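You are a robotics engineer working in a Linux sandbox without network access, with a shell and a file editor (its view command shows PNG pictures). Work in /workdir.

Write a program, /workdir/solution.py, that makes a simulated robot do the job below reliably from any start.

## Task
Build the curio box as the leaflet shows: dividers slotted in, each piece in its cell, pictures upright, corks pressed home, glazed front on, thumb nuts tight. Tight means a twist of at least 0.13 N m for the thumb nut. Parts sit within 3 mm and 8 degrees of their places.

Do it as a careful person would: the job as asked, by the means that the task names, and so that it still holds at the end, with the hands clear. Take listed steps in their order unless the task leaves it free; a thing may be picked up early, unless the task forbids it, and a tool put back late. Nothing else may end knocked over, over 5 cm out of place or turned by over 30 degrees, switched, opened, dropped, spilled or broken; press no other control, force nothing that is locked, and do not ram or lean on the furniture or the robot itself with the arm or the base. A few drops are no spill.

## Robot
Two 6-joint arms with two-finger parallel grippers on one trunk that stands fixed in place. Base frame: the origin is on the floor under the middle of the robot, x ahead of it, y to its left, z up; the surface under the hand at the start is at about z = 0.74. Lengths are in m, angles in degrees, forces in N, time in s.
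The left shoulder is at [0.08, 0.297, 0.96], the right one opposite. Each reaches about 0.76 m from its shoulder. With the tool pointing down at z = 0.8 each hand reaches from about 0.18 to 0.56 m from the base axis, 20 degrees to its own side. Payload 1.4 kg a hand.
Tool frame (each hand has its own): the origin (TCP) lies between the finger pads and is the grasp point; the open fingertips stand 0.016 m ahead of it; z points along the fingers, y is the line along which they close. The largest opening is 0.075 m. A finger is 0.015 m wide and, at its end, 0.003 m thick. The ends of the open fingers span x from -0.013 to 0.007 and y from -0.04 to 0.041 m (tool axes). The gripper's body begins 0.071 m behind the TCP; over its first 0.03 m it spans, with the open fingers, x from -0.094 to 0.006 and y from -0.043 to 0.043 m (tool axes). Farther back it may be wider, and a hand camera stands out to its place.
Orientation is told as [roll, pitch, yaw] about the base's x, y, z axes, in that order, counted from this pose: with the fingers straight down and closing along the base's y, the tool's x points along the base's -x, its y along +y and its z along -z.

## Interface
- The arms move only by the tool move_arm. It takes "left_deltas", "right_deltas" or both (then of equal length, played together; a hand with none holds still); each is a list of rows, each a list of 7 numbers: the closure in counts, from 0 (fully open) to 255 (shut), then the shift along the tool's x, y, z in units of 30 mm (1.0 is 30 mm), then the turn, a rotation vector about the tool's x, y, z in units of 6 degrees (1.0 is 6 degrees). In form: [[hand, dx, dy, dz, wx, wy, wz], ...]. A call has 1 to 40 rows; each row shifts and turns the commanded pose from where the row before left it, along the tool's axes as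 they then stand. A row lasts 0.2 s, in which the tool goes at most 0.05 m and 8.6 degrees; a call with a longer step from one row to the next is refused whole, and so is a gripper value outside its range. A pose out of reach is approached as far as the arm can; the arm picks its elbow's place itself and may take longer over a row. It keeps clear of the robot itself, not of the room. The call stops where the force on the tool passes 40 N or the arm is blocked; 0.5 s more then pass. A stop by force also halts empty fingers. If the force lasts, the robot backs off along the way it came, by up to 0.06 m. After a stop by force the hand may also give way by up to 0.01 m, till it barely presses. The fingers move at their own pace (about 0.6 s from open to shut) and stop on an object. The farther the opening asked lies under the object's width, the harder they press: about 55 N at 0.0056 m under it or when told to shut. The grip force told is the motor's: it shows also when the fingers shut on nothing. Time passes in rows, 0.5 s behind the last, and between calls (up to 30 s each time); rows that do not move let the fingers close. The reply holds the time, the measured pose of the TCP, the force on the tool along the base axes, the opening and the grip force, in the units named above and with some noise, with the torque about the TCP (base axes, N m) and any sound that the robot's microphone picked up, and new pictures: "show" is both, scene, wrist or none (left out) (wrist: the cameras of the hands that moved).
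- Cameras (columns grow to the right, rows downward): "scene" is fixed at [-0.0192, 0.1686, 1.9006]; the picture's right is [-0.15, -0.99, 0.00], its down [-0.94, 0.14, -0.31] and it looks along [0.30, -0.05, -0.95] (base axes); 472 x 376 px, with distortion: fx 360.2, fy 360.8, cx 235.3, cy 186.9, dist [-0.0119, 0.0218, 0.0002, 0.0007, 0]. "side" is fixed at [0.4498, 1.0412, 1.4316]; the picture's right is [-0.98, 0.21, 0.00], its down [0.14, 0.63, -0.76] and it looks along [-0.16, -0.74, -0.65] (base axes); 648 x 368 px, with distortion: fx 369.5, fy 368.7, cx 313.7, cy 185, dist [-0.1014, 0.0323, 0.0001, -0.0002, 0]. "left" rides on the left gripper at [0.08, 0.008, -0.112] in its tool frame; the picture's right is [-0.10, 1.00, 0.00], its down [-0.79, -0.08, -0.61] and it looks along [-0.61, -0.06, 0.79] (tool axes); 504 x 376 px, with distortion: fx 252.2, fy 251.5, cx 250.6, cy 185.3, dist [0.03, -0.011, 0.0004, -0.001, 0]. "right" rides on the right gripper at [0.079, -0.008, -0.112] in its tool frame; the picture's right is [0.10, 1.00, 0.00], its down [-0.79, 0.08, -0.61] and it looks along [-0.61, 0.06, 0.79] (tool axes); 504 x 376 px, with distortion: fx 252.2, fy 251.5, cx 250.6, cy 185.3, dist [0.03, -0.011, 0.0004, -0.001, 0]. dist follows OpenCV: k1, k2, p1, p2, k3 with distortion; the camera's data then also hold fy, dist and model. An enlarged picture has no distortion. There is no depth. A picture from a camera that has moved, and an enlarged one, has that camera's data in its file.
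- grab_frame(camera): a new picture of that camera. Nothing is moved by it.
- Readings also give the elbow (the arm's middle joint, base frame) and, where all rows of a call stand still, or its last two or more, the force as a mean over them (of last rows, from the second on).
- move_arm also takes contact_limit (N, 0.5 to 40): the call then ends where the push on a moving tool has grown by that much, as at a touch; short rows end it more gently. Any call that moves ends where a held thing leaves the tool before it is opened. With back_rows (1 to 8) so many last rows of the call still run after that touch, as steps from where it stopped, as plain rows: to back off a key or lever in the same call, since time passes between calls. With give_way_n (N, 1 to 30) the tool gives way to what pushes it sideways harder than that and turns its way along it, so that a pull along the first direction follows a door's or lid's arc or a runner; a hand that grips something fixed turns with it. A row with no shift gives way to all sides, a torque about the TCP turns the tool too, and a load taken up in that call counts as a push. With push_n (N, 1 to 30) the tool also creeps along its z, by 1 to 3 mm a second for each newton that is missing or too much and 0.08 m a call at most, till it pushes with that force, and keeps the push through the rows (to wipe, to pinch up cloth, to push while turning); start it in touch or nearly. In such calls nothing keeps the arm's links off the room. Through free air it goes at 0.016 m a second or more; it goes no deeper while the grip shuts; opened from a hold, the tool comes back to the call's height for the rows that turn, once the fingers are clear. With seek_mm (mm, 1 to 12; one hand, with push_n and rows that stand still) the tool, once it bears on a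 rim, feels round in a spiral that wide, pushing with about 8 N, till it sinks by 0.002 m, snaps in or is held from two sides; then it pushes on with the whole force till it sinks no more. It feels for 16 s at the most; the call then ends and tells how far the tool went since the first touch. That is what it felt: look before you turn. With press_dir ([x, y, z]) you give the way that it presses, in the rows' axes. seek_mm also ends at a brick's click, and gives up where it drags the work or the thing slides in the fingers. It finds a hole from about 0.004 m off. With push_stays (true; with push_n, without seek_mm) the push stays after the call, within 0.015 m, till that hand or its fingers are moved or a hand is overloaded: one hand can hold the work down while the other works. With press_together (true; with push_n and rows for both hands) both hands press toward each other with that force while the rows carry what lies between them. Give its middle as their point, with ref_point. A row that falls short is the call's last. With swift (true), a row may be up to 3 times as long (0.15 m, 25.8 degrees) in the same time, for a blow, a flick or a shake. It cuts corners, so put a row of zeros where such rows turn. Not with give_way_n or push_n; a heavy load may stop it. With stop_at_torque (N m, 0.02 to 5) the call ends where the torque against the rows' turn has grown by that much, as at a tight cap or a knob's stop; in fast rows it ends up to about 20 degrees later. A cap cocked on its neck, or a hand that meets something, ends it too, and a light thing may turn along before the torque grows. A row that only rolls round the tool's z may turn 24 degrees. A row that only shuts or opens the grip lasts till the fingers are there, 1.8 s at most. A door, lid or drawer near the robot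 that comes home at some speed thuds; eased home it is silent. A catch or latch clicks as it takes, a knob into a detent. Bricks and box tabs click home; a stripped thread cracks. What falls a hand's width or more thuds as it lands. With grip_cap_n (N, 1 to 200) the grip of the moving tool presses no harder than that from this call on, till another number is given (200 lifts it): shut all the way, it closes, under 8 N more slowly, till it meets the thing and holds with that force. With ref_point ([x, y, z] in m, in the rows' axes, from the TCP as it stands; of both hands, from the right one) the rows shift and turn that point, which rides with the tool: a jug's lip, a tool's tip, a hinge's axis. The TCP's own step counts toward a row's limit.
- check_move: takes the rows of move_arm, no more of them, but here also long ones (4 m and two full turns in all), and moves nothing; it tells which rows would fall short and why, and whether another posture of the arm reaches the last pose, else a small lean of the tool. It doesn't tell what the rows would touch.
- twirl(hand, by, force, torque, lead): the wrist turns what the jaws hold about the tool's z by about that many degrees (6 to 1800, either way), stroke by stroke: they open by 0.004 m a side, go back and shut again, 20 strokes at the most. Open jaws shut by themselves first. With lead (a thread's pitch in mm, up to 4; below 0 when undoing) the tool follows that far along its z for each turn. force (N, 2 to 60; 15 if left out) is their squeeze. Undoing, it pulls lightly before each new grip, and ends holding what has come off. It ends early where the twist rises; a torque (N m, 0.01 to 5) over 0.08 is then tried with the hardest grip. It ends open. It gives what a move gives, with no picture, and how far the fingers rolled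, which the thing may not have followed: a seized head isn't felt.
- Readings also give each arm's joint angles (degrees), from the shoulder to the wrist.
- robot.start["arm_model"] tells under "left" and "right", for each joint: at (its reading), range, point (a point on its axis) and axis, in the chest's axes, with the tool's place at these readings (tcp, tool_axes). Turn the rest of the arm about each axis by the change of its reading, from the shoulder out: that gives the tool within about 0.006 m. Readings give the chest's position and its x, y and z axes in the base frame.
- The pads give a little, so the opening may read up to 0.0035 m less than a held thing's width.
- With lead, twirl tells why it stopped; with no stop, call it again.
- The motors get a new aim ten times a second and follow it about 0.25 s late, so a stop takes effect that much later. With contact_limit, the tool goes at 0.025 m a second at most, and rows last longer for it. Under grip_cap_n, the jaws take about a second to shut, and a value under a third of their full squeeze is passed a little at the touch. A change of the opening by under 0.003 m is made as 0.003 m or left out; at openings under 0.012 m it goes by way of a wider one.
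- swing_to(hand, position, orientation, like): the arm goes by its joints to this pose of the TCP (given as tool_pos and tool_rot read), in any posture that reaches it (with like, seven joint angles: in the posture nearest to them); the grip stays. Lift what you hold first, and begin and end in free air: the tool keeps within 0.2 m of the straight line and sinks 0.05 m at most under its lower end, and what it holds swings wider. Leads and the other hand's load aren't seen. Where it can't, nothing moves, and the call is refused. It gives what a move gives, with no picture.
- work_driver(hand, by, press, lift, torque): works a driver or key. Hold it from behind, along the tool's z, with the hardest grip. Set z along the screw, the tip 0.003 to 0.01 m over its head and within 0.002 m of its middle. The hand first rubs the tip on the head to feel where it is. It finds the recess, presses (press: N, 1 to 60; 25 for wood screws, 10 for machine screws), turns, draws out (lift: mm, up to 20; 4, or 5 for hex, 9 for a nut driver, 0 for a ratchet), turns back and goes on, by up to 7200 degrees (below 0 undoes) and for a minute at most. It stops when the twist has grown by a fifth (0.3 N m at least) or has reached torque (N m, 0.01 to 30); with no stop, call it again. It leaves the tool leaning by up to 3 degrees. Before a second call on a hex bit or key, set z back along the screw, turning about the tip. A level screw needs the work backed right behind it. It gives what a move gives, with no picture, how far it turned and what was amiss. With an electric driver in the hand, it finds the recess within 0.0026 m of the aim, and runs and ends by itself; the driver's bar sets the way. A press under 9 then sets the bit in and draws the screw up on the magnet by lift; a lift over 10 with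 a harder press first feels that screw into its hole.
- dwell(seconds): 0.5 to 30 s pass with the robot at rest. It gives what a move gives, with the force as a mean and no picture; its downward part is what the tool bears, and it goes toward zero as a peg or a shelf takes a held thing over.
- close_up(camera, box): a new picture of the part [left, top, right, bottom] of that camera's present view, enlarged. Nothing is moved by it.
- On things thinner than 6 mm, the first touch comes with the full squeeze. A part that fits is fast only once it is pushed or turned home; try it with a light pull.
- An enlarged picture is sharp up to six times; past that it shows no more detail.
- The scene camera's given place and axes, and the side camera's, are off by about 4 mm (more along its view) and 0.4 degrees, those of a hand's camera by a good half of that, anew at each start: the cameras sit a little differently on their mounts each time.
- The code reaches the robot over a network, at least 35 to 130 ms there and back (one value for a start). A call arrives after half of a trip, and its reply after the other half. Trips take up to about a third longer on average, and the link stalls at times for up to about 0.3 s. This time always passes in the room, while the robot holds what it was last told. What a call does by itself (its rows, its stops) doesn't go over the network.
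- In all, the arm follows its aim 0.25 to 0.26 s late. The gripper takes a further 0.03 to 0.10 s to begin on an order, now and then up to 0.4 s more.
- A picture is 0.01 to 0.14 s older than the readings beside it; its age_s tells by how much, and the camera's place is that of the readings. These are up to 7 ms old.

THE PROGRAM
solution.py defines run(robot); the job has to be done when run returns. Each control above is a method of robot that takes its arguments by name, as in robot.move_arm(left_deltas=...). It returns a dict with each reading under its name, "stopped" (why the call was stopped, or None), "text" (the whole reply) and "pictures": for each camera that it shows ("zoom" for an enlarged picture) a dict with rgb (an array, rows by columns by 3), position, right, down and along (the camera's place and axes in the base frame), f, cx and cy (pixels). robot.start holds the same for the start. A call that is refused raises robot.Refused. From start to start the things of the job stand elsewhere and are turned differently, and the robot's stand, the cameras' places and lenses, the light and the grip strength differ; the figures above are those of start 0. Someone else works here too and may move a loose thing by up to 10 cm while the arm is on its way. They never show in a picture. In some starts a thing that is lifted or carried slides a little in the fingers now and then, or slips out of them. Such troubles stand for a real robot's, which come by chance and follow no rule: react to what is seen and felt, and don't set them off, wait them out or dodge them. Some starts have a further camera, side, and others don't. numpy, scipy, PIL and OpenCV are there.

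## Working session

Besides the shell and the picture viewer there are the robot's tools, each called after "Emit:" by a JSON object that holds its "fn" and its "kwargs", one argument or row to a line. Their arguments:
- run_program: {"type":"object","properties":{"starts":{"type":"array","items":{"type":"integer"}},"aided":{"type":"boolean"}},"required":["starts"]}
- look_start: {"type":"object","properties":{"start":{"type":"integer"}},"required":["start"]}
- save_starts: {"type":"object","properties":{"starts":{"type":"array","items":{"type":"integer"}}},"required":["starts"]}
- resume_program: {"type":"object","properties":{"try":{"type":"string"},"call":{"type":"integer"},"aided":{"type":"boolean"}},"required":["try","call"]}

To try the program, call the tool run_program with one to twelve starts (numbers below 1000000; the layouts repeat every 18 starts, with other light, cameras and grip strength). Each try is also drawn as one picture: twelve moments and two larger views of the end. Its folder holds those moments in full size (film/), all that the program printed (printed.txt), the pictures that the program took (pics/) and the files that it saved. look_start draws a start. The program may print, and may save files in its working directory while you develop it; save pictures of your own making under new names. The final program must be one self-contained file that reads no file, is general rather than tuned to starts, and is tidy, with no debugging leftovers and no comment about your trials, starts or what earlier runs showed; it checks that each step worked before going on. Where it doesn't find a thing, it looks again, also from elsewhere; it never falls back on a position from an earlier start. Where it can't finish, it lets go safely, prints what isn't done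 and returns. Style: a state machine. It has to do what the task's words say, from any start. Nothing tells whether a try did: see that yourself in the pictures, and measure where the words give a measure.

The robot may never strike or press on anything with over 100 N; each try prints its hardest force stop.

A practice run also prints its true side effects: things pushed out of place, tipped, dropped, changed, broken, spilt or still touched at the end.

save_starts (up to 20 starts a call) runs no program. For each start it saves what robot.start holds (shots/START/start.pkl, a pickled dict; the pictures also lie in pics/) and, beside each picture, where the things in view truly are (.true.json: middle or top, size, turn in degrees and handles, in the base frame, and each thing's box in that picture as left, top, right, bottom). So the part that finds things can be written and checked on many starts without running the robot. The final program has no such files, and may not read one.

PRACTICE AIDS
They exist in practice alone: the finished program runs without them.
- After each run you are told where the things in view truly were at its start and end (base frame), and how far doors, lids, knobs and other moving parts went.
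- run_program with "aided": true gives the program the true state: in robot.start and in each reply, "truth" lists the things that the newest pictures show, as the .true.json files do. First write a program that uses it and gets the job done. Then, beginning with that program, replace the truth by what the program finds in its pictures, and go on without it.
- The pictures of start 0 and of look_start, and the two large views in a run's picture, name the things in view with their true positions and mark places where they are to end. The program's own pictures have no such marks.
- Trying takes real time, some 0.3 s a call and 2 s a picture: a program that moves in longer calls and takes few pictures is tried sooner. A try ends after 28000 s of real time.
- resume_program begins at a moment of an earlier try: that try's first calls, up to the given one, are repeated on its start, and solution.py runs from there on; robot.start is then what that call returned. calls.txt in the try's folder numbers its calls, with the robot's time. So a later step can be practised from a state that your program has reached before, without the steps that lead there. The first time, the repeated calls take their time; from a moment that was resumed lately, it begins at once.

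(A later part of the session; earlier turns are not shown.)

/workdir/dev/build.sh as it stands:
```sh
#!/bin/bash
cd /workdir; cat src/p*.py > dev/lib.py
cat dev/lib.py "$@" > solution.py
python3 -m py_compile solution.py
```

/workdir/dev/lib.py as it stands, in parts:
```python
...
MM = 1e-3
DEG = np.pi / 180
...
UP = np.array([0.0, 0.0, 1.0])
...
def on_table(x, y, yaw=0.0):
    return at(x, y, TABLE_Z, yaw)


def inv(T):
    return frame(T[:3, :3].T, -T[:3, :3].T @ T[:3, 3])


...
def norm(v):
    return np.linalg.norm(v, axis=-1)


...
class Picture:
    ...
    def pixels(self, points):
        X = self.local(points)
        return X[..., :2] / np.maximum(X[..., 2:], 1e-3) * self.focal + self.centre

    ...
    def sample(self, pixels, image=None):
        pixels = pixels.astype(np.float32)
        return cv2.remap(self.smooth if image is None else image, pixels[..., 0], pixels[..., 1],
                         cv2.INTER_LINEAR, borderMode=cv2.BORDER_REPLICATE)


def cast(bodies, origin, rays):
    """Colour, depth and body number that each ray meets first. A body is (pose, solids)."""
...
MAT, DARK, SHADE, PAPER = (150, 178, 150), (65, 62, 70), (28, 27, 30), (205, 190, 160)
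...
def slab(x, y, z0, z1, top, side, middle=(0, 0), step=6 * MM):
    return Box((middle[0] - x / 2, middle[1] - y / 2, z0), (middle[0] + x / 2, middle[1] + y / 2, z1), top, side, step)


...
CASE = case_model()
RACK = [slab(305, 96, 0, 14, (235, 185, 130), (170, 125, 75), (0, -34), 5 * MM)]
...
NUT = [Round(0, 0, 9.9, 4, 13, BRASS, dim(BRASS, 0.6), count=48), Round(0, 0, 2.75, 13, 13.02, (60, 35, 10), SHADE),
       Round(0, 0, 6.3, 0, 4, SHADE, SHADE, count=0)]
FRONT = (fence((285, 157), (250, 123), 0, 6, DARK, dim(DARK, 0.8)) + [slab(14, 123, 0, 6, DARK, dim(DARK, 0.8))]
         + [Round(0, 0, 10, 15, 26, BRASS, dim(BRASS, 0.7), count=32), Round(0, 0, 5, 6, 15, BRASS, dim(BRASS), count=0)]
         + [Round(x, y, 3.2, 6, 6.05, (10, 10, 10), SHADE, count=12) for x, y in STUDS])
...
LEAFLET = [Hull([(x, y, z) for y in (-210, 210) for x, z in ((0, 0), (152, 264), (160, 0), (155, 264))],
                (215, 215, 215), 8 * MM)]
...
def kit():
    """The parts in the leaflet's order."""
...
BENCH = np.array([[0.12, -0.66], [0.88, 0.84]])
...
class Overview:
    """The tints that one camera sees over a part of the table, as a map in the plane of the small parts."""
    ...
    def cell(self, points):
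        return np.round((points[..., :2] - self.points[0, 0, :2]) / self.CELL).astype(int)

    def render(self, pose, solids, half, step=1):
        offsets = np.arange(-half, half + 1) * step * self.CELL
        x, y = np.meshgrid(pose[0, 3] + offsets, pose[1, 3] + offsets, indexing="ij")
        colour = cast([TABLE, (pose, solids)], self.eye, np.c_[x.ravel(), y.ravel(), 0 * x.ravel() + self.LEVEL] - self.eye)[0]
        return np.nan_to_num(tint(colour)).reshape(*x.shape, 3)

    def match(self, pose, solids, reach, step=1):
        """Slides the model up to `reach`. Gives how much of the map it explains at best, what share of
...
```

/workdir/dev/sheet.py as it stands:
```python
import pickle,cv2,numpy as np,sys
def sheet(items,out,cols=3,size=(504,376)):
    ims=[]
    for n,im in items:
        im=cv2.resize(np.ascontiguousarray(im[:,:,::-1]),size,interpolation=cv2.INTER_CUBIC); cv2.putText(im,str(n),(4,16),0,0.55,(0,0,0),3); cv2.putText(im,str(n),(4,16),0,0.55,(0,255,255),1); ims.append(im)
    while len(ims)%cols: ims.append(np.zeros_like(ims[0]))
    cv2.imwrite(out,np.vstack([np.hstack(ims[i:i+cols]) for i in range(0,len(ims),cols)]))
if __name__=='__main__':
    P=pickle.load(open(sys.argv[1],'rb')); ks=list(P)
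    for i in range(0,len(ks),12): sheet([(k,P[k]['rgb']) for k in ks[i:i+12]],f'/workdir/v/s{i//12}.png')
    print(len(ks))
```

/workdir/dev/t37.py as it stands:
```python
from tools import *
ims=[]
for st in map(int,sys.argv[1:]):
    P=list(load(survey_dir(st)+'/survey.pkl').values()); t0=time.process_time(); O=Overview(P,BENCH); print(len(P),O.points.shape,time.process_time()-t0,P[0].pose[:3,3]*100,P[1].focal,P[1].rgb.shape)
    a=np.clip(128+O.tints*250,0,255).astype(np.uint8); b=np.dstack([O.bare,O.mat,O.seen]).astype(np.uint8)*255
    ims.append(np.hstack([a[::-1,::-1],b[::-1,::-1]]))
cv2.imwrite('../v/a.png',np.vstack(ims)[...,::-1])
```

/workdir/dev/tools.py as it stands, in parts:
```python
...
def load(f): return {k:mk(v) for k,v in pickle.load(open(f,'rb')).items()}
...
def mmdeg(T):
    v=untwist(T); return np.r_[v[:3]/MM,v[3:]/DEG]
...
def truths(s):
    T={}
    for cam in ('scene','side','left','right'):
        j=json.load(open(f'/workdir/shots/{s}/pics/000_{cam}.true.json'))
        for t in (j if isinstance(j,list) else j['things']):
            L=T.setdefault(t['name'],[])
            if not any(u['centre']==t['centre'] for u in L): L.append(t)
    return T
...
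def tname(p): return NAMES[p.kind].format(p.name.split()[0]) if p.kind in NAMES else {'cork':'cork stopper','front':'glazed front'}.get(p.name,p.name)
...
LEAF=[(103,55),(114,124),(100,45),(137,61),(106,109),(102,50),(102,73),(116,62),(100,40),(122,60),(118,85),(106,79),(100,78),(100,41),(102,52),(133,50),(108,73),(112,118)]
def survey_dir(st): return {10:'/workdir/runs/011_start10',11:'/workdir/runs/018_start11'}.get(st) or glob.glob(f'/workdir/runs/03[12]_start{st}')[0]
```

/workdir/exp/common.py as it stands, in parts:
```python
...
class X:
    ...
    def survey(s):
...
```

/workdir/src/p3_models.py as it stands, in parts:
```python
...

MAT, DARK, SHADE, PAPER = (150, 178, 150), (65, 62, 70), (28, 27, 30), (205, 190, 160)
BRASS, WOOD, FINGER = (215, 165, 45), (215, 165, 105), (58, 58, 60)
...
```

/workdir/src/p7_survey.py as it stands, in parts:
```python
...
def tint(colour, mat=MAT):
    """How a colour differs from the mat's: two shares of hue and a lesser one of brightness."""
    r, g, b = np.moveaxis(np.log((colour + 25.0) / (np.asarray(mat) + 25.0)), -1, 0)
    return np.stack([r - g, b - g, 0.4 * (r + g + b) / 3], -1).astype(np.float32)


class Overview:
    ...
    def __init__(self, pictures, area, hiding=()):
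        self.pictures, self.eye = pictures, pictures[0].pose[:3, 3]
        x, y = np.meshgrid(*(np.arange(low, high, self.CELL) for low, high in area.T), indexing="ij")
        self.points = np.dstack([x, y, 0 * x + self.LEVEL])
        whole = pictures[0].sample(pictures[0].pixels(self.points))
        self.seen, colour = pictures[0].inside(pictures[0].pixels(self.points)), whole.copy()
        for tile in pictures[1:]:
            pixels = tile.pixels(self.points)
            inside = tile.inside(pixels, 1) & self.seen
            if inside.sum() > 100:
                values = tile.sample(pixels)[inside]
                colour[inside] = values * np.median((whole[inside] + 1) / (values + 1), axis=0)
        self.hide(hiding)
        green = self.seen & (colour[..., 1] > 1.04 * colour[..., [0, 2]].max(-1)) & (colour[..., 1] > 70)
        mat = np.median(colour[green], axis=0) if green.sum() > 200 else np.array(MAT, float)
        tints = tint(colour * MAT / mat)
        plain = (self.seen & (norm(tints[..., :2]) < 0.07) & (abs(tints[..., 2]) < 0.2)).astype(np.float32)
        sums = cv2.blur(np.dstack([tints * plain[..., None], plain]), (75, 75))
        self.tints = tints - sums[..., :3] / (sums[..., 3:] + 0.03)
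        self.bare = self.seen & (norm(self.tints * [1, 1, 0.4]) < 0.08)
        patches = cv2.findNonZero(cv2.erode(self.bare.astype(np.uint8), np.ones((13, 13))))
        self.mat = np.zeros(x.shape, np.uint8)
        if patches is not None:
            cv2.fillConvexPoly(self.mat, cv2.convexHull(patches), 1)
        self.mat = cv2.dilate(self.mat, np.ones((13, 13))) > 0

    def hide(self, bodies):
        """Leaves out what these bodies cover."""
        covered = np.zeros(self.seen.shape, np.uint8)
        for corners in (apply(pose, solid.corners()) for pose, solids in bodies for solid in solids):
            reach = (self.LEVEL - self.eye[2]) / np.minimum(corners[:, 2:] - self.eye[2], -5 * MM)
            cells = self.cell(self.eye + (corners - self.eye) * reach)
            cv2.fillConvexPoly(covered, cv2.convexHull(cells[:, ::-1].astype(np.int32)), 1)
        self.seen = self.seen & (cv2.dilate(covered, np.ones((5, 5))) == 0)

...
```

View /workdir/v/a.png

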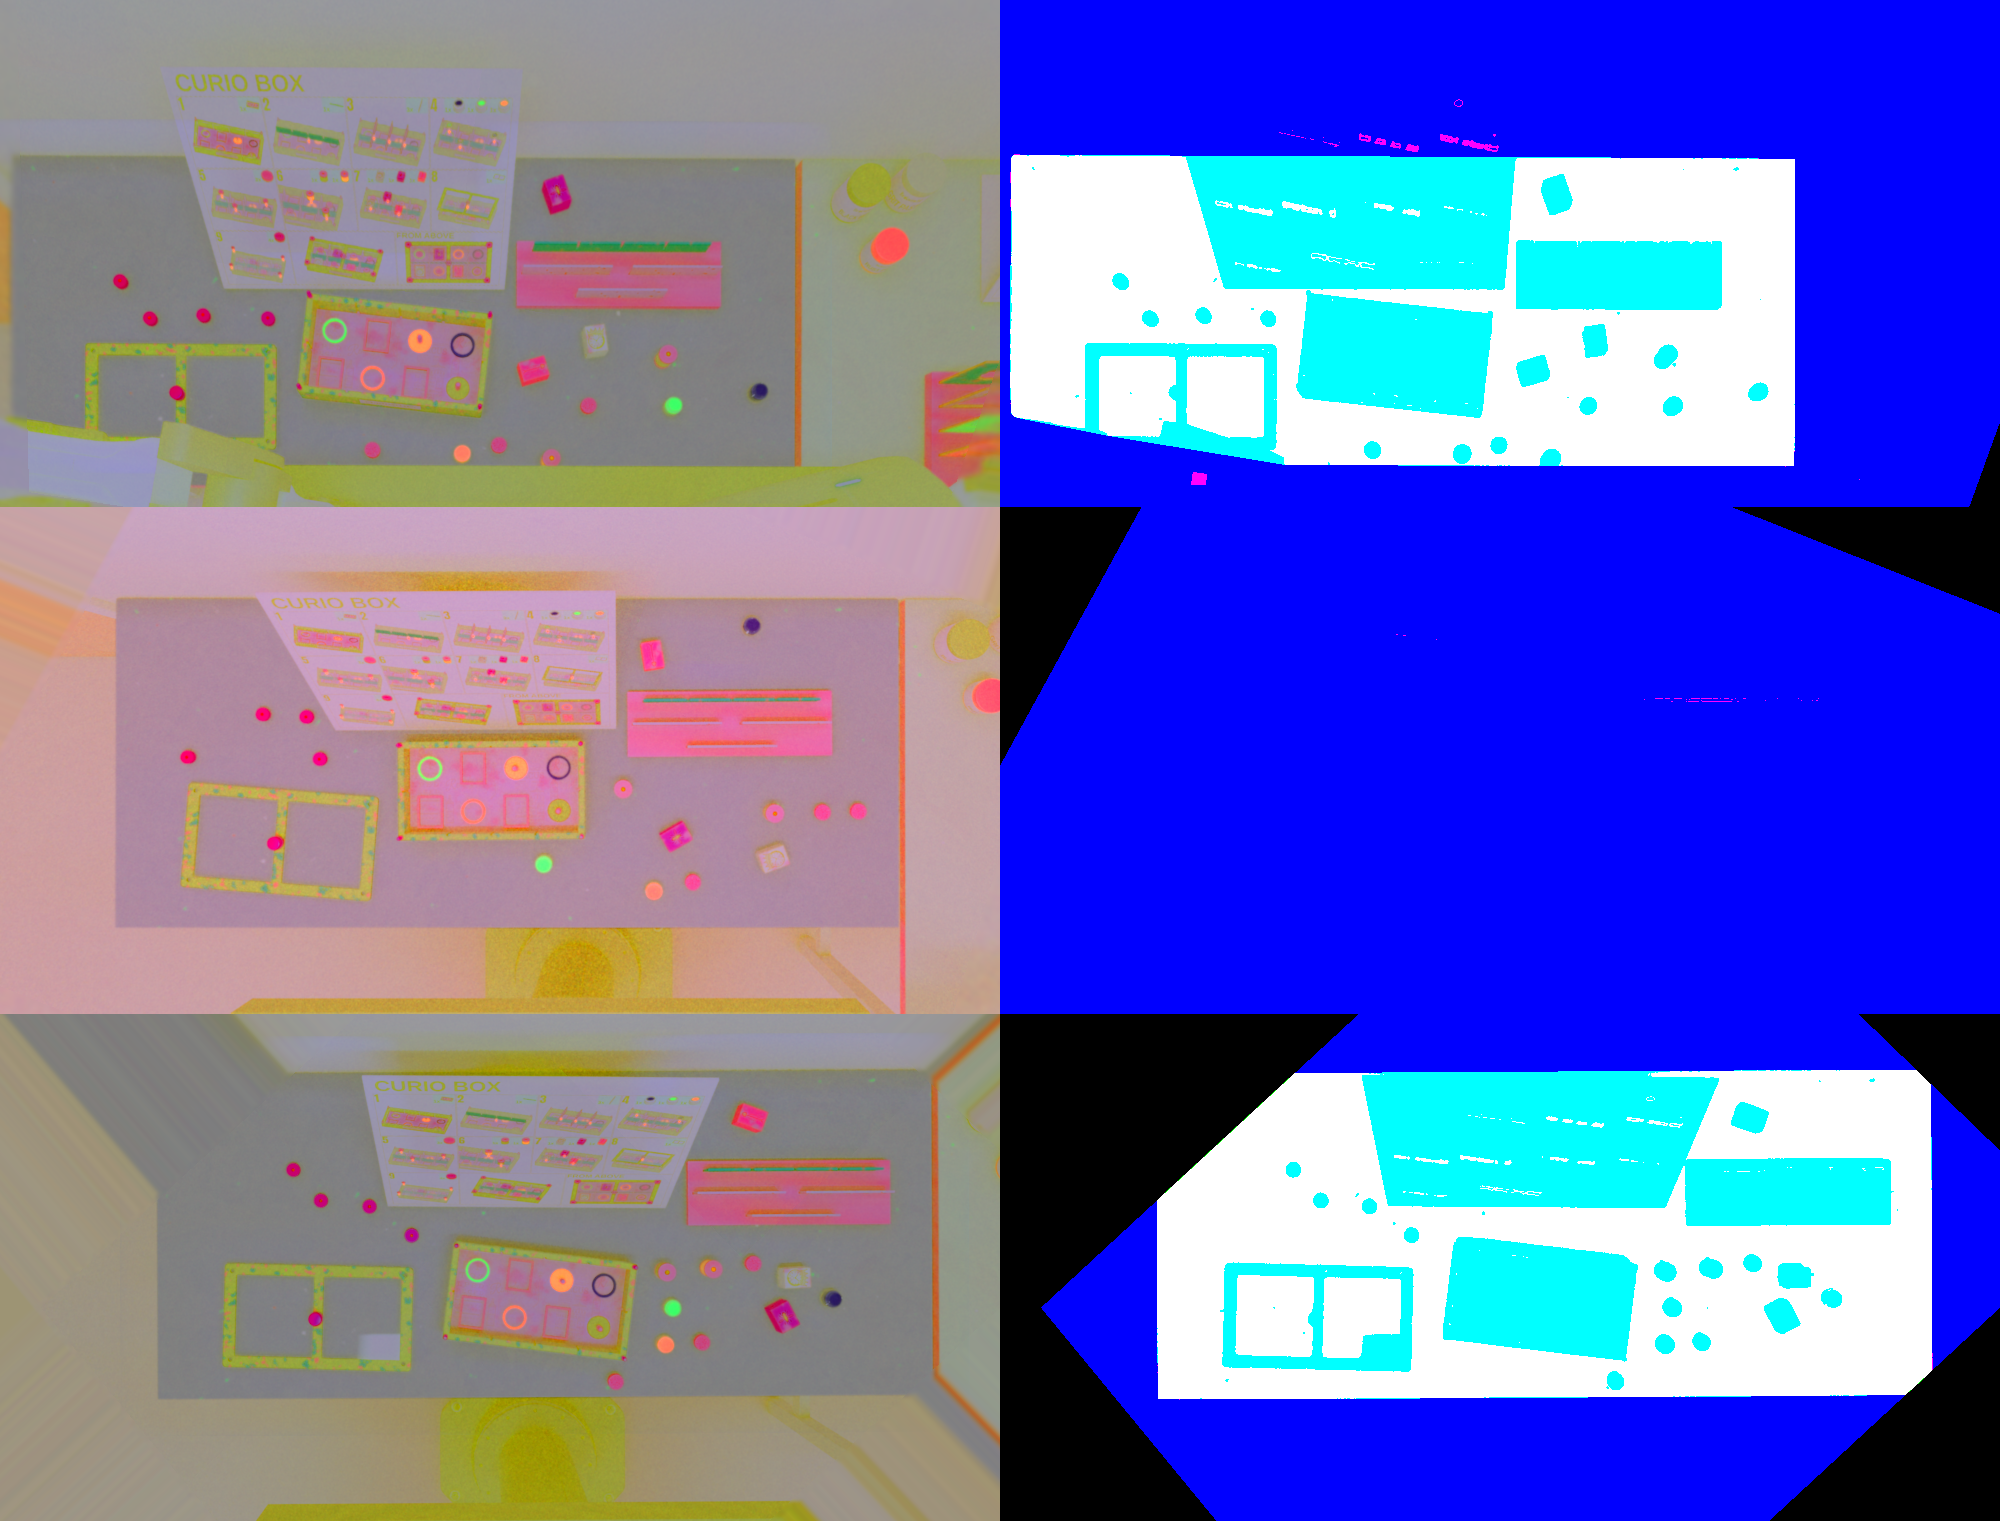

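```bash
cd /workdir/dev; cat > t38.py <<'E'
from tools import *
st=3
P=list(load(survey_dir(st)+'/survey.pkl').values()); O=Overview(P,BENCH); T=truths(st)
FULL=RACK+[slab(258,3,5,40,(70,170,170),(30,110,110))]+[slab(130,3,5,40,(250,240,210),(150,135,105),m) for m in ((-80,-34),(80,-34),(0,-68))]
ims=[]
for name,S in (('black curio case',CASE),('long divider',FULL),('glazed front',FRONT)):
    t=T[name][0]; X=on_table(*t['centre'][:2],t['yaw']*DEG); m=O.render(X,S,130); c=O.cell(X[:3,3]); r=np.pad(O.tints,((200,200),(200,200),(0,0)))[c[0]+70:c[0]+331,c[1]+70:c[1]+331]
    ims.append(np.vstack([m[::-1,::-1],r[::-1,::-1]])); t0=time.process_time(); g=O.match(X,S,.04,2); print(name,g[:2],mmdeg(inv(X)@g[2]),time.process_time()-t0)
cv2.imwrite('../v/a.png',np.clip(128+np.hstack(ims)*250,0,255).astype(np.uint8)[...,::-1])
E
python3 t38.py
```

```text
black curio case (np.float32(477.17676), np.float32(0.17043899)) [3.  0.4 0.  0.  0.  0. ] 0.036433772000000086
long divider (np.float32(538.0117), np.float32(0.24867335)) [2.5 0.  0.  0.  0.  0. ] 0.01501796600000005
glazed front (np.float32(294.6255), np.float32(0.2107257)) [ 5.6 -2.8  0.   0.   0.   0. ] 0.01732522999999997
```

View /workdir/v/a.png

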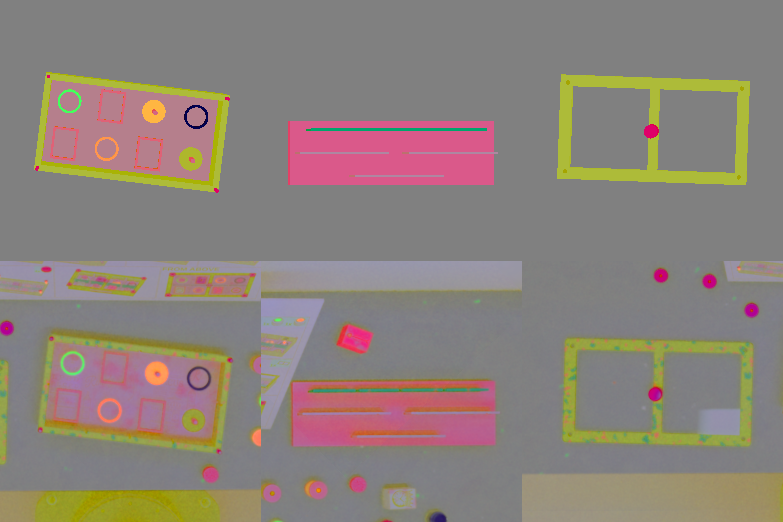

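```bash
cd /workdir/dev; cat >> t38.py <<'E'
print(cv2.__version__,(2*(m*r).sum()-(m*m).sum())/(m*m).sum(), (m*r).sum(), cv2.matchTemplate(np.ascontiguousarray(r),m,cv2.TM_CCORR),m.dtype,r.dtype,(m*m).sum((0,1)),(m*r).sum((0,1)),m[0,0])
E
python3 t38.py
```

```text
black curio case (np.float32(477.17676), np.float32(0.17043899)) [3.  0.4 0.  0.  0.  0. ] 0.03283652800000003
long divider (np.float32(538.0117), np.float32(0.24867335)) [2.5 0.  0.  0.  0.  0. ] 0.014211056000000166
glazed front (np.float32(294.6255), np.float32(0.2107257)) [ 5.6 -2.8  0.   0.   0.   0. ] 0.016549398999999854
4.12.0 0.008099553 702.47034 [[702.5]] float32 float32 [262.3 516.1 615.2] [ 92.3 213.6 396.6] [0. 0. 0.]
```

```bash
cd /workdir; python3 - <<'E'
s=open('src/p7_survey.py').read()
old=s[s.index("        green = self.seen"):s.index("        plain = ")]
new='''        tints = tint(colour * MAT / self.mat_colour(colour))
'''
s=s.replace(old,new)
s=s.replace('''    def hide(self, bodies):''','''    def mat_colour(self, colour):
        """The mat's colour: of the hues that cover much of the bench's middle, the greenest."""
        x, y = self.points[..., 0], self.points[..., 1]
        colour = colour[self.seen & (abs(x - 0.47) < 0.22) & (abs(y - 0.1) < 0.55) & (colour.max(-1) > 60)][::7]
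        if len(colour) < 100:
            return np.array(MAT, float)
        hues = np.clip(np.round(tint(colour)[:, :2] / 0.01), -60, 60).astype(int) + 60
        counts = cv2.GaussianBlur(np.histogram2d(*hues.T, bins=np.arange(122))[0], (0, 0), 1.5)
        modes = np.argwhere((counts == cv2.dilate(counts, np.ones((7, 7)))) & (counts > 0.25 * counts.max()))
        return np.median(colour[norm(hues - modes[modes.sum(1).argmin()]) < 3], axis=0)

    def hide(self, bodies):''')
open('src/p7_survey.py','w').write(s)
E
dev/build.sh; cd dev; cat > t39.py <<'E'
from tools import *
np.set_printoptions(precision=2)
K={p.name:p for p in kit()}; OS={}
for st in range(18):
    P=list(load(survey_dir(st)+'/survey.pkl').values()); O=Overview(P,BENCH); O.pictures=None; OS[st]=O
    T=truths(st); s=f'{st:2d} {O.mat.mean():.2f} '
    for n in ('blue jar','red jar','green jar','cork','red reel','watch block','bee block','fish block'):
        L=T.get(tname(K[n]))
        if not L: s+=' '*17; continue
        t=L[0]; X=on_table(*t['centre'][:2],t['yaw']*DEG); X=O.match(X,K[n].solids,.009)[2]; h=K[n].points[:,2].max()*(.65 if 'jar' in n else 1)
        c=X[:3,3]+UP*h; c=O.cell(O.eye+(c-O.eye)*(O.LEVEL-O.eye[2])/(c[2]-O.eye[2])); r=7 if 'block' in n else 5
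        s+='|'+''.join(f'{v:5.2f}' for v in np.median(O.tints[c[0]-r:c[0]+r+1,c[1]-r:c[1]+r+1].reshape(-1,3),axis=0))+' '
    print(s)
print('model   '+''.join('|'+''.join(f'{v:5.2f}' for v in tint(np.array(K[n].solids[0].top)))+' ' for n in ('blue jar','red jar','green jar','cork','red reel','watch block','bee block','fish block')))
E
python3 t39.py
```

```text
 0 0.47 |-0.26 0.52-0.10 | 0.78-0.01-0.11 |-0.33-0.39-0.13 | 0.29-0.23 0.01 | 0.25-0.11-0.01 | 0.10 0.09 0.03 | 0.21-0.43 0.02 | 0.38-0.29 0.01 
 1 0.50 |-0.26 0.53-0.09 | 0.76-0.00-0.15 |-0.32-0.40-0.14 | 0.29-0.23-0.01 | 0.23-0.10 0.07 | 0.09 0.10 0.04 | 0.20-0.37 0.00 | 0.36-0.25 0.05 
 2 0.51 |-0.20 0.50-0.09 | 0.78-0.01-0.14 |-0.33-0.40-0.14 | 0.29-0.23 0.00 | 0.26-0.14 0.04 | 0.10 0.09 0.03 | 0.23-0.43 0.02 | 0.40-0.33-0.01 
 3 0.48 |-0.26 0.52-0.09 | 0.78-0.01-0.13 |-0.34-0.40-0.13 | 0.29-0.23-0.01 | 0.25-0.11 0.04 | 0.09 0.09 0.04 | 0.20-0.37 0.01 | 0.42-0.30 0.00 
 4 0.50 |-0.26 0.51-0.11 | 0.77-0.00-0.13 |-0.33-0.40-0.13 | 0.29-0.24 0.00 | 0.22-0.09 0.02 | 0.10 0.10 0.05 | 0.25-0.41 0.03 | 0.38-0.24 0.03 
 5 0.48 |-0.24 0.50-0.09 | 0.65 0.01-0.13 |-0.29-0.36-0.12 | 0.28-0.23-0.01 | 0.22-0.11 0.02 | 0.09 0.09-0.00 | 0.25-0.42 0.01 | 0.31-0.24 0.02 
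 6 0.45 |-0.26 0.52-0.09 | 0.78-0.01-0.11 |-0.33-0.41-0.13 | 0.29-0.24 0.02 | 0.26-0.14 0.02 | 0.10 0.09 0.02 | 0.22-0.41 0.02 | 0.39-0.34 0.01 
 7 0.50 |-0.25 0.51-0.08 | 0.75-0.01-0.14 |-0.30-0.37-0.13 | 0.27-0.22 0.00 | 0.22-0.12 0.03 | 0.08 0.10 0.03 | 0.14-0.36-0.00 | 0.31-0.28-0.01 
 8 0.51 |-0.26 0.52-0.09 | 0.78-0.01-0.15 |-0.33-0.41-0.12 | 0.29-0.23-0.01 | 0.24-0.09 0.06 | 0.10 0.09 0.04 | 0.19-0.33 0.01 | 0.39-0.29 0.03 
 9 0.50 |-0.26 0.54-0.11 | 0.79-0.00-0.15 |-0.34-0.40-0.13 | 0.30-0.24-0.01 | 0.26-0.13 0.04 | 0.10 0.09 0.07 | 0.24-0.40 0.00 | 0.39-0.27 0.00 
10 0.49 |-0.01 0.01-0.00 | 0.02-0.00-0.03 |-0.02-0.02-0.03 | 0.06-0.05 0.00 |-0.00-0.00 0.01 |-0.00 0.00-0.01 | 0.22-0.37 0.00 | 0.01-0.01-0.01 
11 0.50 |-0.27 0.52-0.09 | 0.78-0.02-0.13 |-0.33-0.42-0.12 | 0.29-0.23-0.00 | 0.24-0.10 0.04 | 0.10 0.10 0.05 | 0.18-0.34 0.01 | 0.39-0.27 0.04 
12 0.51 |-0.26 0.52-0.09 | 0.77-0.00-0.14 |-0.33-0.39-0.13 | 0.29-0.23 0.00 | 0.25-0.14 0.04 | 0.10 0.09 0.04 | 0.24-0.42 0.03 | 0.37-0.26 0.01 
13 0.50 |-0.25 0.55-0.10 | 0.80 0.01-0.13 |-0.32-0.38-0.14 | 0.31-0.23 0.01 | 0.26-0.12 0.03 | 0.11 0.10 0.05 | 0.24-0.39 0.01 | 0.41-0.26 0.03 
14 0.47 |-0.27 0.52-0.09 | 0.79-0.01-0.15 |-0.34-0.40-0.13 | 0.29-0.23 0.01 | 0.24-0.10 0.05 | 0.09 0.09 0.03 | 0.20-0.34 0.01 | 0.36-0.26 0.02 
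15 0.51 |-0.06 0.31-0.09 | 0.25 0.01-0.14 |-0.10-0.13-0.14 | 0.21-0.15-0.00 | 0.25-0.09-0.02 | 0.09 0.09 0.08 | 0.23-0.47-0.00 | 0.38-0.27-0.04 
16 0.47 |-0.25 0.52-0.09 | 0.77-0.01-0.14 |-0.32-0.39-0.13 | 0.28-0.23-0.01 | 0.22-0.10 0.03 | 0.08 0.10 0.02 | 0.16-0.39 0.02 | 0.28-0.23 0.03 
17 0.51 |-0.26 0.52-0.10 | 0.78-0.01-0.14 |-0.34-0.41-0.11 | 0.29-0.24 0.01 | 0.23-0.08 0.05 | 0.10 0.09 0.05 | 0.18-0.32 0.03 | 0.38-0.29 0.01 
model   |-0.24 0.69-0.13 | 1.05 0.09-0.20 |-0.52-0.63-0.19 | 0.39-0.20-0.01 | 0.35-0.11 0.03 | 0.15 0.15 0.12 | 0.29-0.68-0.00 | 0.54-0.46-0.05 
```

```bash
cd /workdir/dev; cat > t40.py <<'E'
from tools import *
import copy,collections
np.set_printoptions(precision=2)
K={p.name:p for p in kit()}; acc=collections.defaultdict(list)
FULL=RACK+[slab(258,3,5,40,(70,170,170),(30,110,110))]+[slab(130,3,5,40,(250,240,210),(150,135,105),m) for m in ((-80,-34),(80,-34),(0,-68))]
def untint(t):
    g=t[2]/.4-(t[0]+t[1])/3; return ((np.array(MAT)+25)*np.exp([g+t[0],g,g+t[1]])-25).round().astype(int)
def gather(O,X,S,name):
    S=copy.deepcopy(S)
    for i,s in enumerate(S): s.top=(i,0,0); s.side=(i,1,0)
    c=O.cell(X[:3,3]); r=130 if len(S)>4 or name=='leaf' else 30; sl=np.s_[max(c[0]-r,0):c[0]+r,max(c[1]-r,0):c[1]+r]; W=O.points[sl]
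    col=cast([(X,S)],O.eye,W.reshape(-1,3)-O.eye)[0]; ids=np.nan_to_num(col[:,0]*2+col[:,1],nan=-1).reshape(W.shape[:2])
    for k in np.unique(ids[ids>=0]):
        m=cv2.erode((ids==k).astype(np.uint8),np.ones((2,2)))>0
        if m.sum()>5: acc[name,int(k)//2,'top side'.split()[int(k)%2]].append(O.tints[sl][m].mean(0))
for st in range(18):
    if st==10: continue
    P=list(load(survey_dir(st)+'/survey.pkl').values()); O=Overview(P,BENCH); T=truths(st)
    for n,S in [(n,K[n].solids) for n in K if K[n].kind in('jar','reel','block','cork','front')]+[('long divider',FULL)]:
        for t in T.get(tname(K[n]),[]):
            X=on_table(*t['centre'][:2],t['yaw']*DEG); gather(O,O.match(X,S,.009)[2],S,n)
    c=T['black curio case'][0]['centre']; gather(O,on_table(*np.add(c[:2],np.array(LEAF[st])*MM)),LEAFLET,'leaf')
    if st==11:
        for xy in (0.452,0.332),(0.459,0.439),(0.485,0.502),(0.499,0.554): gather(O,O.match(on_table(*xy),NUT,.009)[2],NUT,'nut')
for k,v in sorted(acc.items()): print(k,len(v),untint(np.median(v,0)),np.std(v,0))
E
python3 t40.py; python3 t37.py 10 15 2>&1 | tail -2
```

```text
('bee block', 0, 'side') 16 [121 111  52] [0.06 0.13 0.05]
('bee block', 0, 'top') 17 [204 191 104] [0.03 0.04 0.02]
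('black reel', 0, 'top') 17 [216 201 151] [0.03 0.02 0.04]
('black reel', 1, 'top') 17 [53 47 34] [0.03 0.03 0.14]
('black reel', 2, 'side') 15 [69 72 61] [0.03 0.02 0.08]
('blue jar', 0, 'side') 12 [ 79  97 105] [0.03 0.09 0.04]
('blue jar', 0, 'top') 17 [ 78 123 179] [0.03 0.06 0.01]
('cork', 0, 'side') 12 [103 100  70] [0.11 0.09 0.08]
('cork', 0, 'top') 34 [197 169 109] [0.04 0.03 0.02]
('fish block', 0, 'side') 15 [112  89  55] [0.08 0.08 0.07]
('fish block', 0, 'top') 17 [213 169 105] [0.04 0.03 0.02]
('front', 0, 'side') 4 [51 57 51] [0.04 0.04 0.16]
('front', 0, 'top') 17 [72 79 76] [0.01 0.01 0.07]
('front', 1, 'side') 14 [57 65 60] [0.03 0.04 0.1 ]
('front', 1, 'top') 17 [71 78 75] [0.01 0.02 0.04]
('front', 2, 'side') 4 [63 71 63] [0.03 0.02 0.03]
('front', 2, 'top') 17 [72 78 76] [0.   0.01 0.02]
('front', 3, 'side') 7 [70 78 72] [0.03 0.04 0.12]
('front', 3, 'top') 17 [81 90 87] [0.01 0.02 0.04]
('front', 4, 'side') 9 [56 63 56] [0.03 0.03 0.1 ]
('front', 4, 'top') 17 [78 88 84] [0.02 0.03 0.04]
('front', 5, 'side') 13 [97 89 39] [0.05 0.18 0.08]
('front', 5, 'top') 17 [190 165  70] [0.06 0.09 0.07]
('front', 7, 'top') 17 [57 63 61] [0.03 0.04 0.15]
('front', 8, 'top') 16 [64 81 74] [0.06 0.02 0.07]
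('front', 9, 'top') 14 [72 80 74] [0.04 0.03 0.06]
('front', 10, 'top') 16 [57 64 59] [0.02 0.03 0.07]
('green jar', 0, 'side') 15 [ 82 107  80] [0.05 0.05 0.06]
('green jar', 0, 'top') 17 [ 93 157  86] [0.05 0.05 0.01]
('leaf', 0, 'side') 17 [186 195 175] [0.01 0.   0.01]
('long divider', 0, 'side') 12 [126 121  86] [0.08 0.06 0.05]
('long divider', 0, 'top') 17 [169 153 110] [0.01 0.01 0.01]
('long divider', 1, 'side') 11 [53 95 83] [0.08 0.03 0.04]
('long divider', 1, 'top') 17 [105 161 143] [0.05 0.01 0.04]
('long divider', 2, 'side') 10 [158 152 118] [0.01 0.01 0.04]
('long divider', 2, 'top') 17 [240 242 202] [0.04 0.04 0.1 ]
('long divider', 3, 'side') 13 [159 154 118] [0.02 0.02 0.06]
('long divider', 3, 'top') 17 [210 212 174] [0.04 0.03 0.06]
('long divider', 4, 'side') 12 [173 172 136] [0.03 0.03 0.12]
('long divider', 4, 'top') 17 [209 213 175] [0.04 0.04 0.04]
('nut', 0, 'side') 1 [111  99  41] [0. 0. 0.]
('nut', 0, 'top') 4 [181 154  62] [0.01 0.01 0.05]
('red jar', 0, 'side') 11 [102  89  76] [0.12 0.01 0.06]
('red jar', 0, 'top') 17 [175  91  75] [0.1  0.01 0.01]
('red reel', 0, 'top') 17 [206 186 140] [0.02 0.02 0.04]
('red reel', 1, 'top') 17 [54 40 29] [0.06 0.03 0.14]
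('red reel', 2, 'side') 13 [87 73 62] [0.1  0.03 0.07]
('watch block', 0, 'side') 16 [121 134 118] [0.01 0.02 0.07]
('watch block', 0, 'top') 17 [176 186 172] [0.01 0.   0.02]
13 (507, 1000, 3) 0.569280417 [ 16.1  44.4 219. ] [1448. 1448.] (376, 472, 3)
13 (507, 1000, 3) 0.558897443 [ 17.8   1.1 226.4] [1526. 1526.] (376, 472, 3)
```

View /workdir/v/a.png

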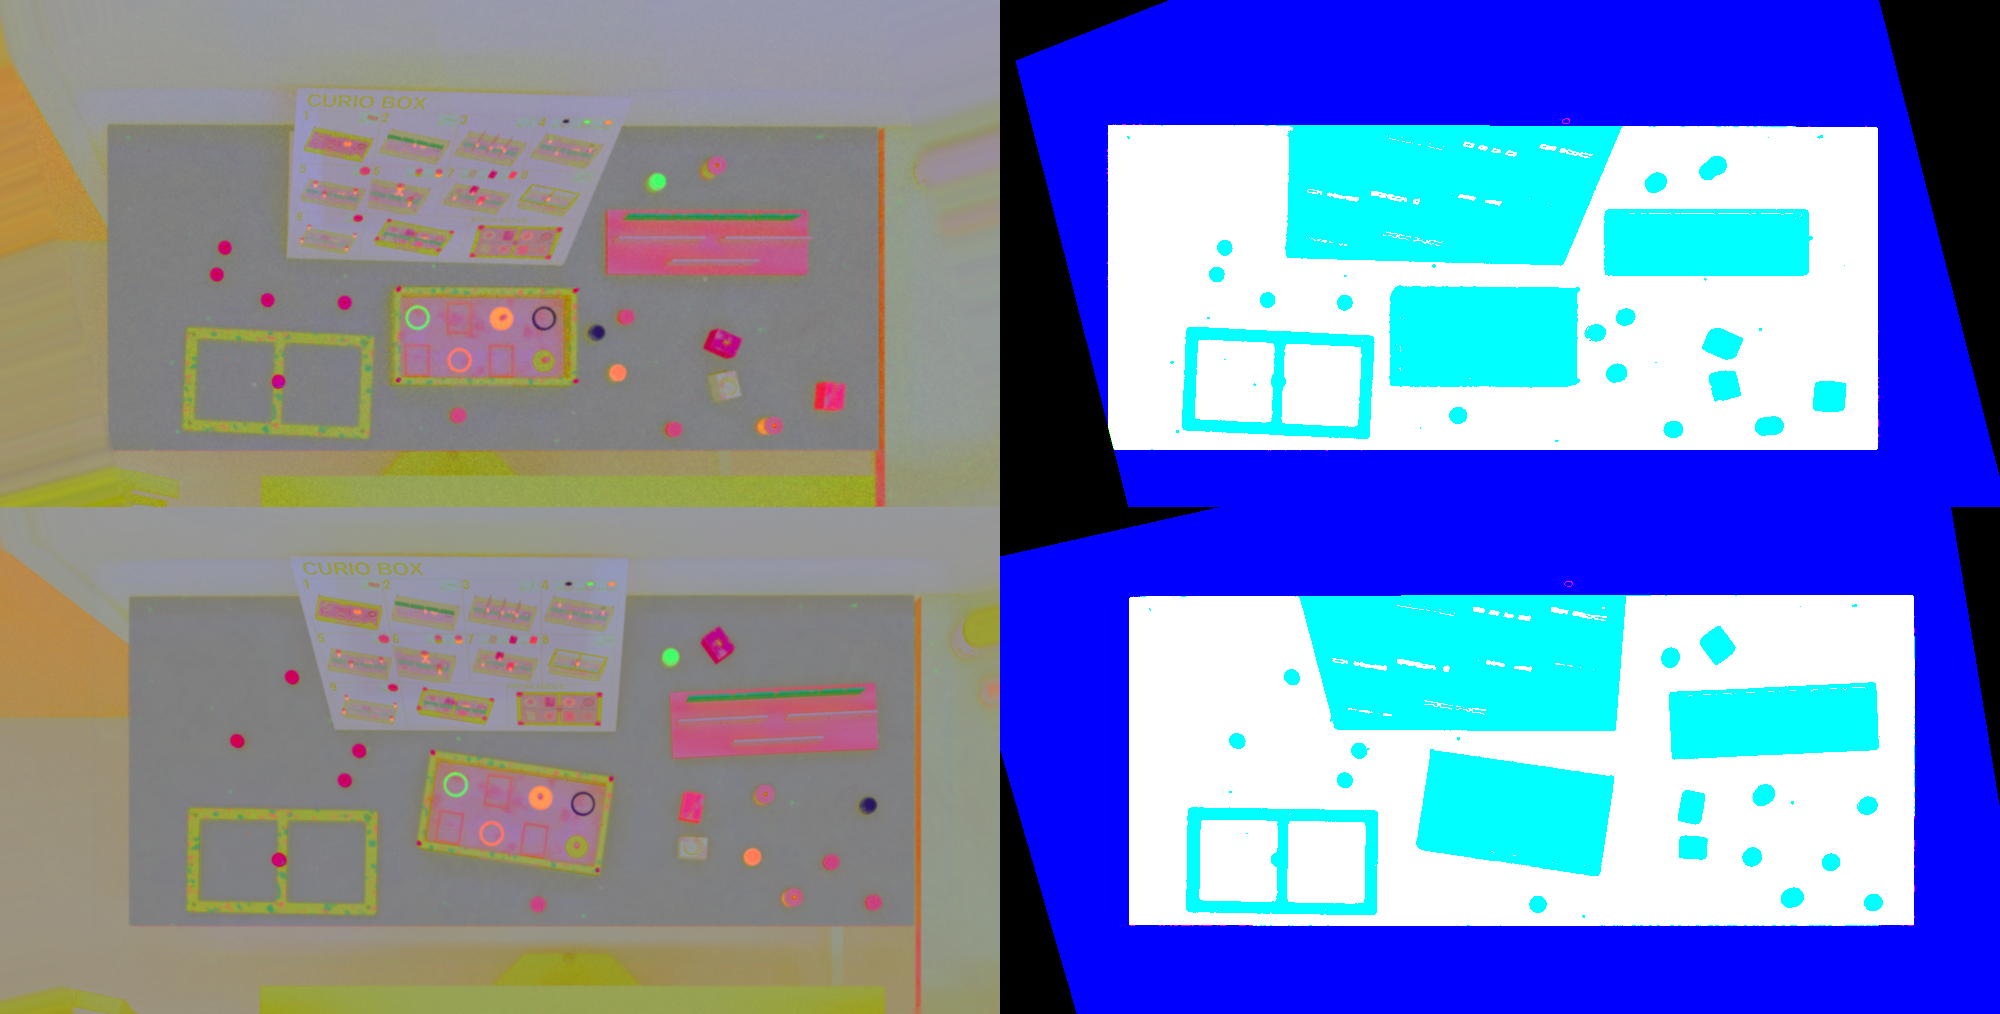

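```bash
cd /workdir/dev; cat > t41.py <<'E'
from tools import *
L=[]
for st in range(18):
    p=list(load(survey_dir(st)+'/survey.pkl').values())[0]; O=Overview([p],BENCH); c=O.mat_colour(p.sample(p.pixels(O.points))); L.append(c)
L=np.array(L); print(L.round().astype(int).tolist(), np.median(L/L[:,1:2],0)*178)
E
python3 t41.py
```

```text
[[151, 168, 156], [156, 167, 147], [142, 152, 130], [128, 142, 125], [123, 137, 122], [147, 151, 126], [154, 168, 146], [167, 176, 155], [156, 157, 134], [129, 145, 130], [136, 153, 134], [160, 170, 147], [119, 131, 117], [140, 152, 135], [147, 163, 149], [158, 167, 138], [182, 195, 171], [119, 128, 111]] [164.9 178.  156.4]
```

```bash
cd /workdir; sed -i 's/MAT, DARK, SHADE, PAPER = (150, 178, 150)/MAT, DARK, SHADE, PAPER = (165, 178, 156)/' src/p3_models.py; dev/build.sh; cd dev; sed -i "s/O.match(X,S,.009)\[2\],S,n)/O.match(X,S,.018)[2],S,n)/; s/if st==10: continue/pass/; s/^for k,v in sorted.*/print([(*k,untint(np.median(v,0)).tolist()) for k,v in sorted(acc.items()) if len(v)>3 or k[0]=='nut'])/" t40.py; python3 t40.py
```

```text
[('bee block', 0, 'side', [133, 110, 53]), ('bee block', 0, 'top', [225, 191, 107]), ('black reel', 0, 'top', [238, 201, 156]), ('black reel', 1, 'top', [58, 47, 36]), ('black reel', 2, 'side', [72, 68, 61]), ('blue jar', 0, 'side', [85, 97, 111]), ('blue jar', 0, 'top', [86, 123, 187]), ('cork', 0, 'side', [112, 90, 58]), ('cork', 0, 'top', [220, 172, 115]), ('fish block', 0, 'side', [128, 89, 53]), ('fish block', 0, 'top', [235, 169, 110]), ('front', 0, 'side', [53, 53, 50]), ('front', 0, 'top', [79, 79, 79]), ('front', 1, 'side', [59, 61, 58]), ('front', 1, 'top', [76, 75, 76]), ('front', 2, 'side', [69, 71, 65]), ('front', 2, 'top', [78, 77, 77]), ('front', 3, 'side', [77, 79, 74]), ('front', 3,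 'top', [88, 88, 89]), ('front', 4, 'side', [61, 62, 58]), ('front', 4, 'top', [85, 87, 86]), ('front', 5, 'side', [108, 90, 38]), ('front', 5, 'top', [211, 164, 69]), ('front', 7, 'top', [57, 59, 56]), ('front', 8, 'top', [70, 81, 77]), ('front', 9, 'top', [72, 74, 71]), ('front', 10, 'top', [58, 60, 57]), ('green jar', 0, 'side', [85, 106, 78]), ('green jar', 0, 'top', [102, 157, 90]), ('leaf', 0, 'side', [204, 195, 182]), ('long divider', 0, 'side', [139, 121, 88]), ('long divider', 0, 'top', [187, 154, 115]), ('long divider', 1, 'side', [61, 100, 92]), ('long divider', 1, 'top', [112, 156, 144]), ('long divider', 2, 'side', [177, 155, 125]), ('long divider', 2, 'top', [243, 223, 193]), ('long divider', 3, 'side', [176, 154, 124]), ('long divider', 3, 'top', [215, 197, 166]), ('long divider', 4, 'side', [191, 173, 142]), ('long divider', 4, 'top', [226, 206, 176]), ('nut', 0, 'side', [122, 99, 42]), ('nut', 0, 'top', [199, 154, 64]), ('red jar', 0, 'side', [120, 90, 81]), ('red jar', 0, 'top', [192, 91, 78]), ('red reel', 0, 'top', [228, 187, 144]), ('red reel', 1, 'top', [53, 35, 27]), ('red reel', 2, 'side', [96, 71, 63]), ('watch block', 0, 'side', [140, 140, 129]), ('watch block', 0, 'top', [195, 187, 180])]
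```

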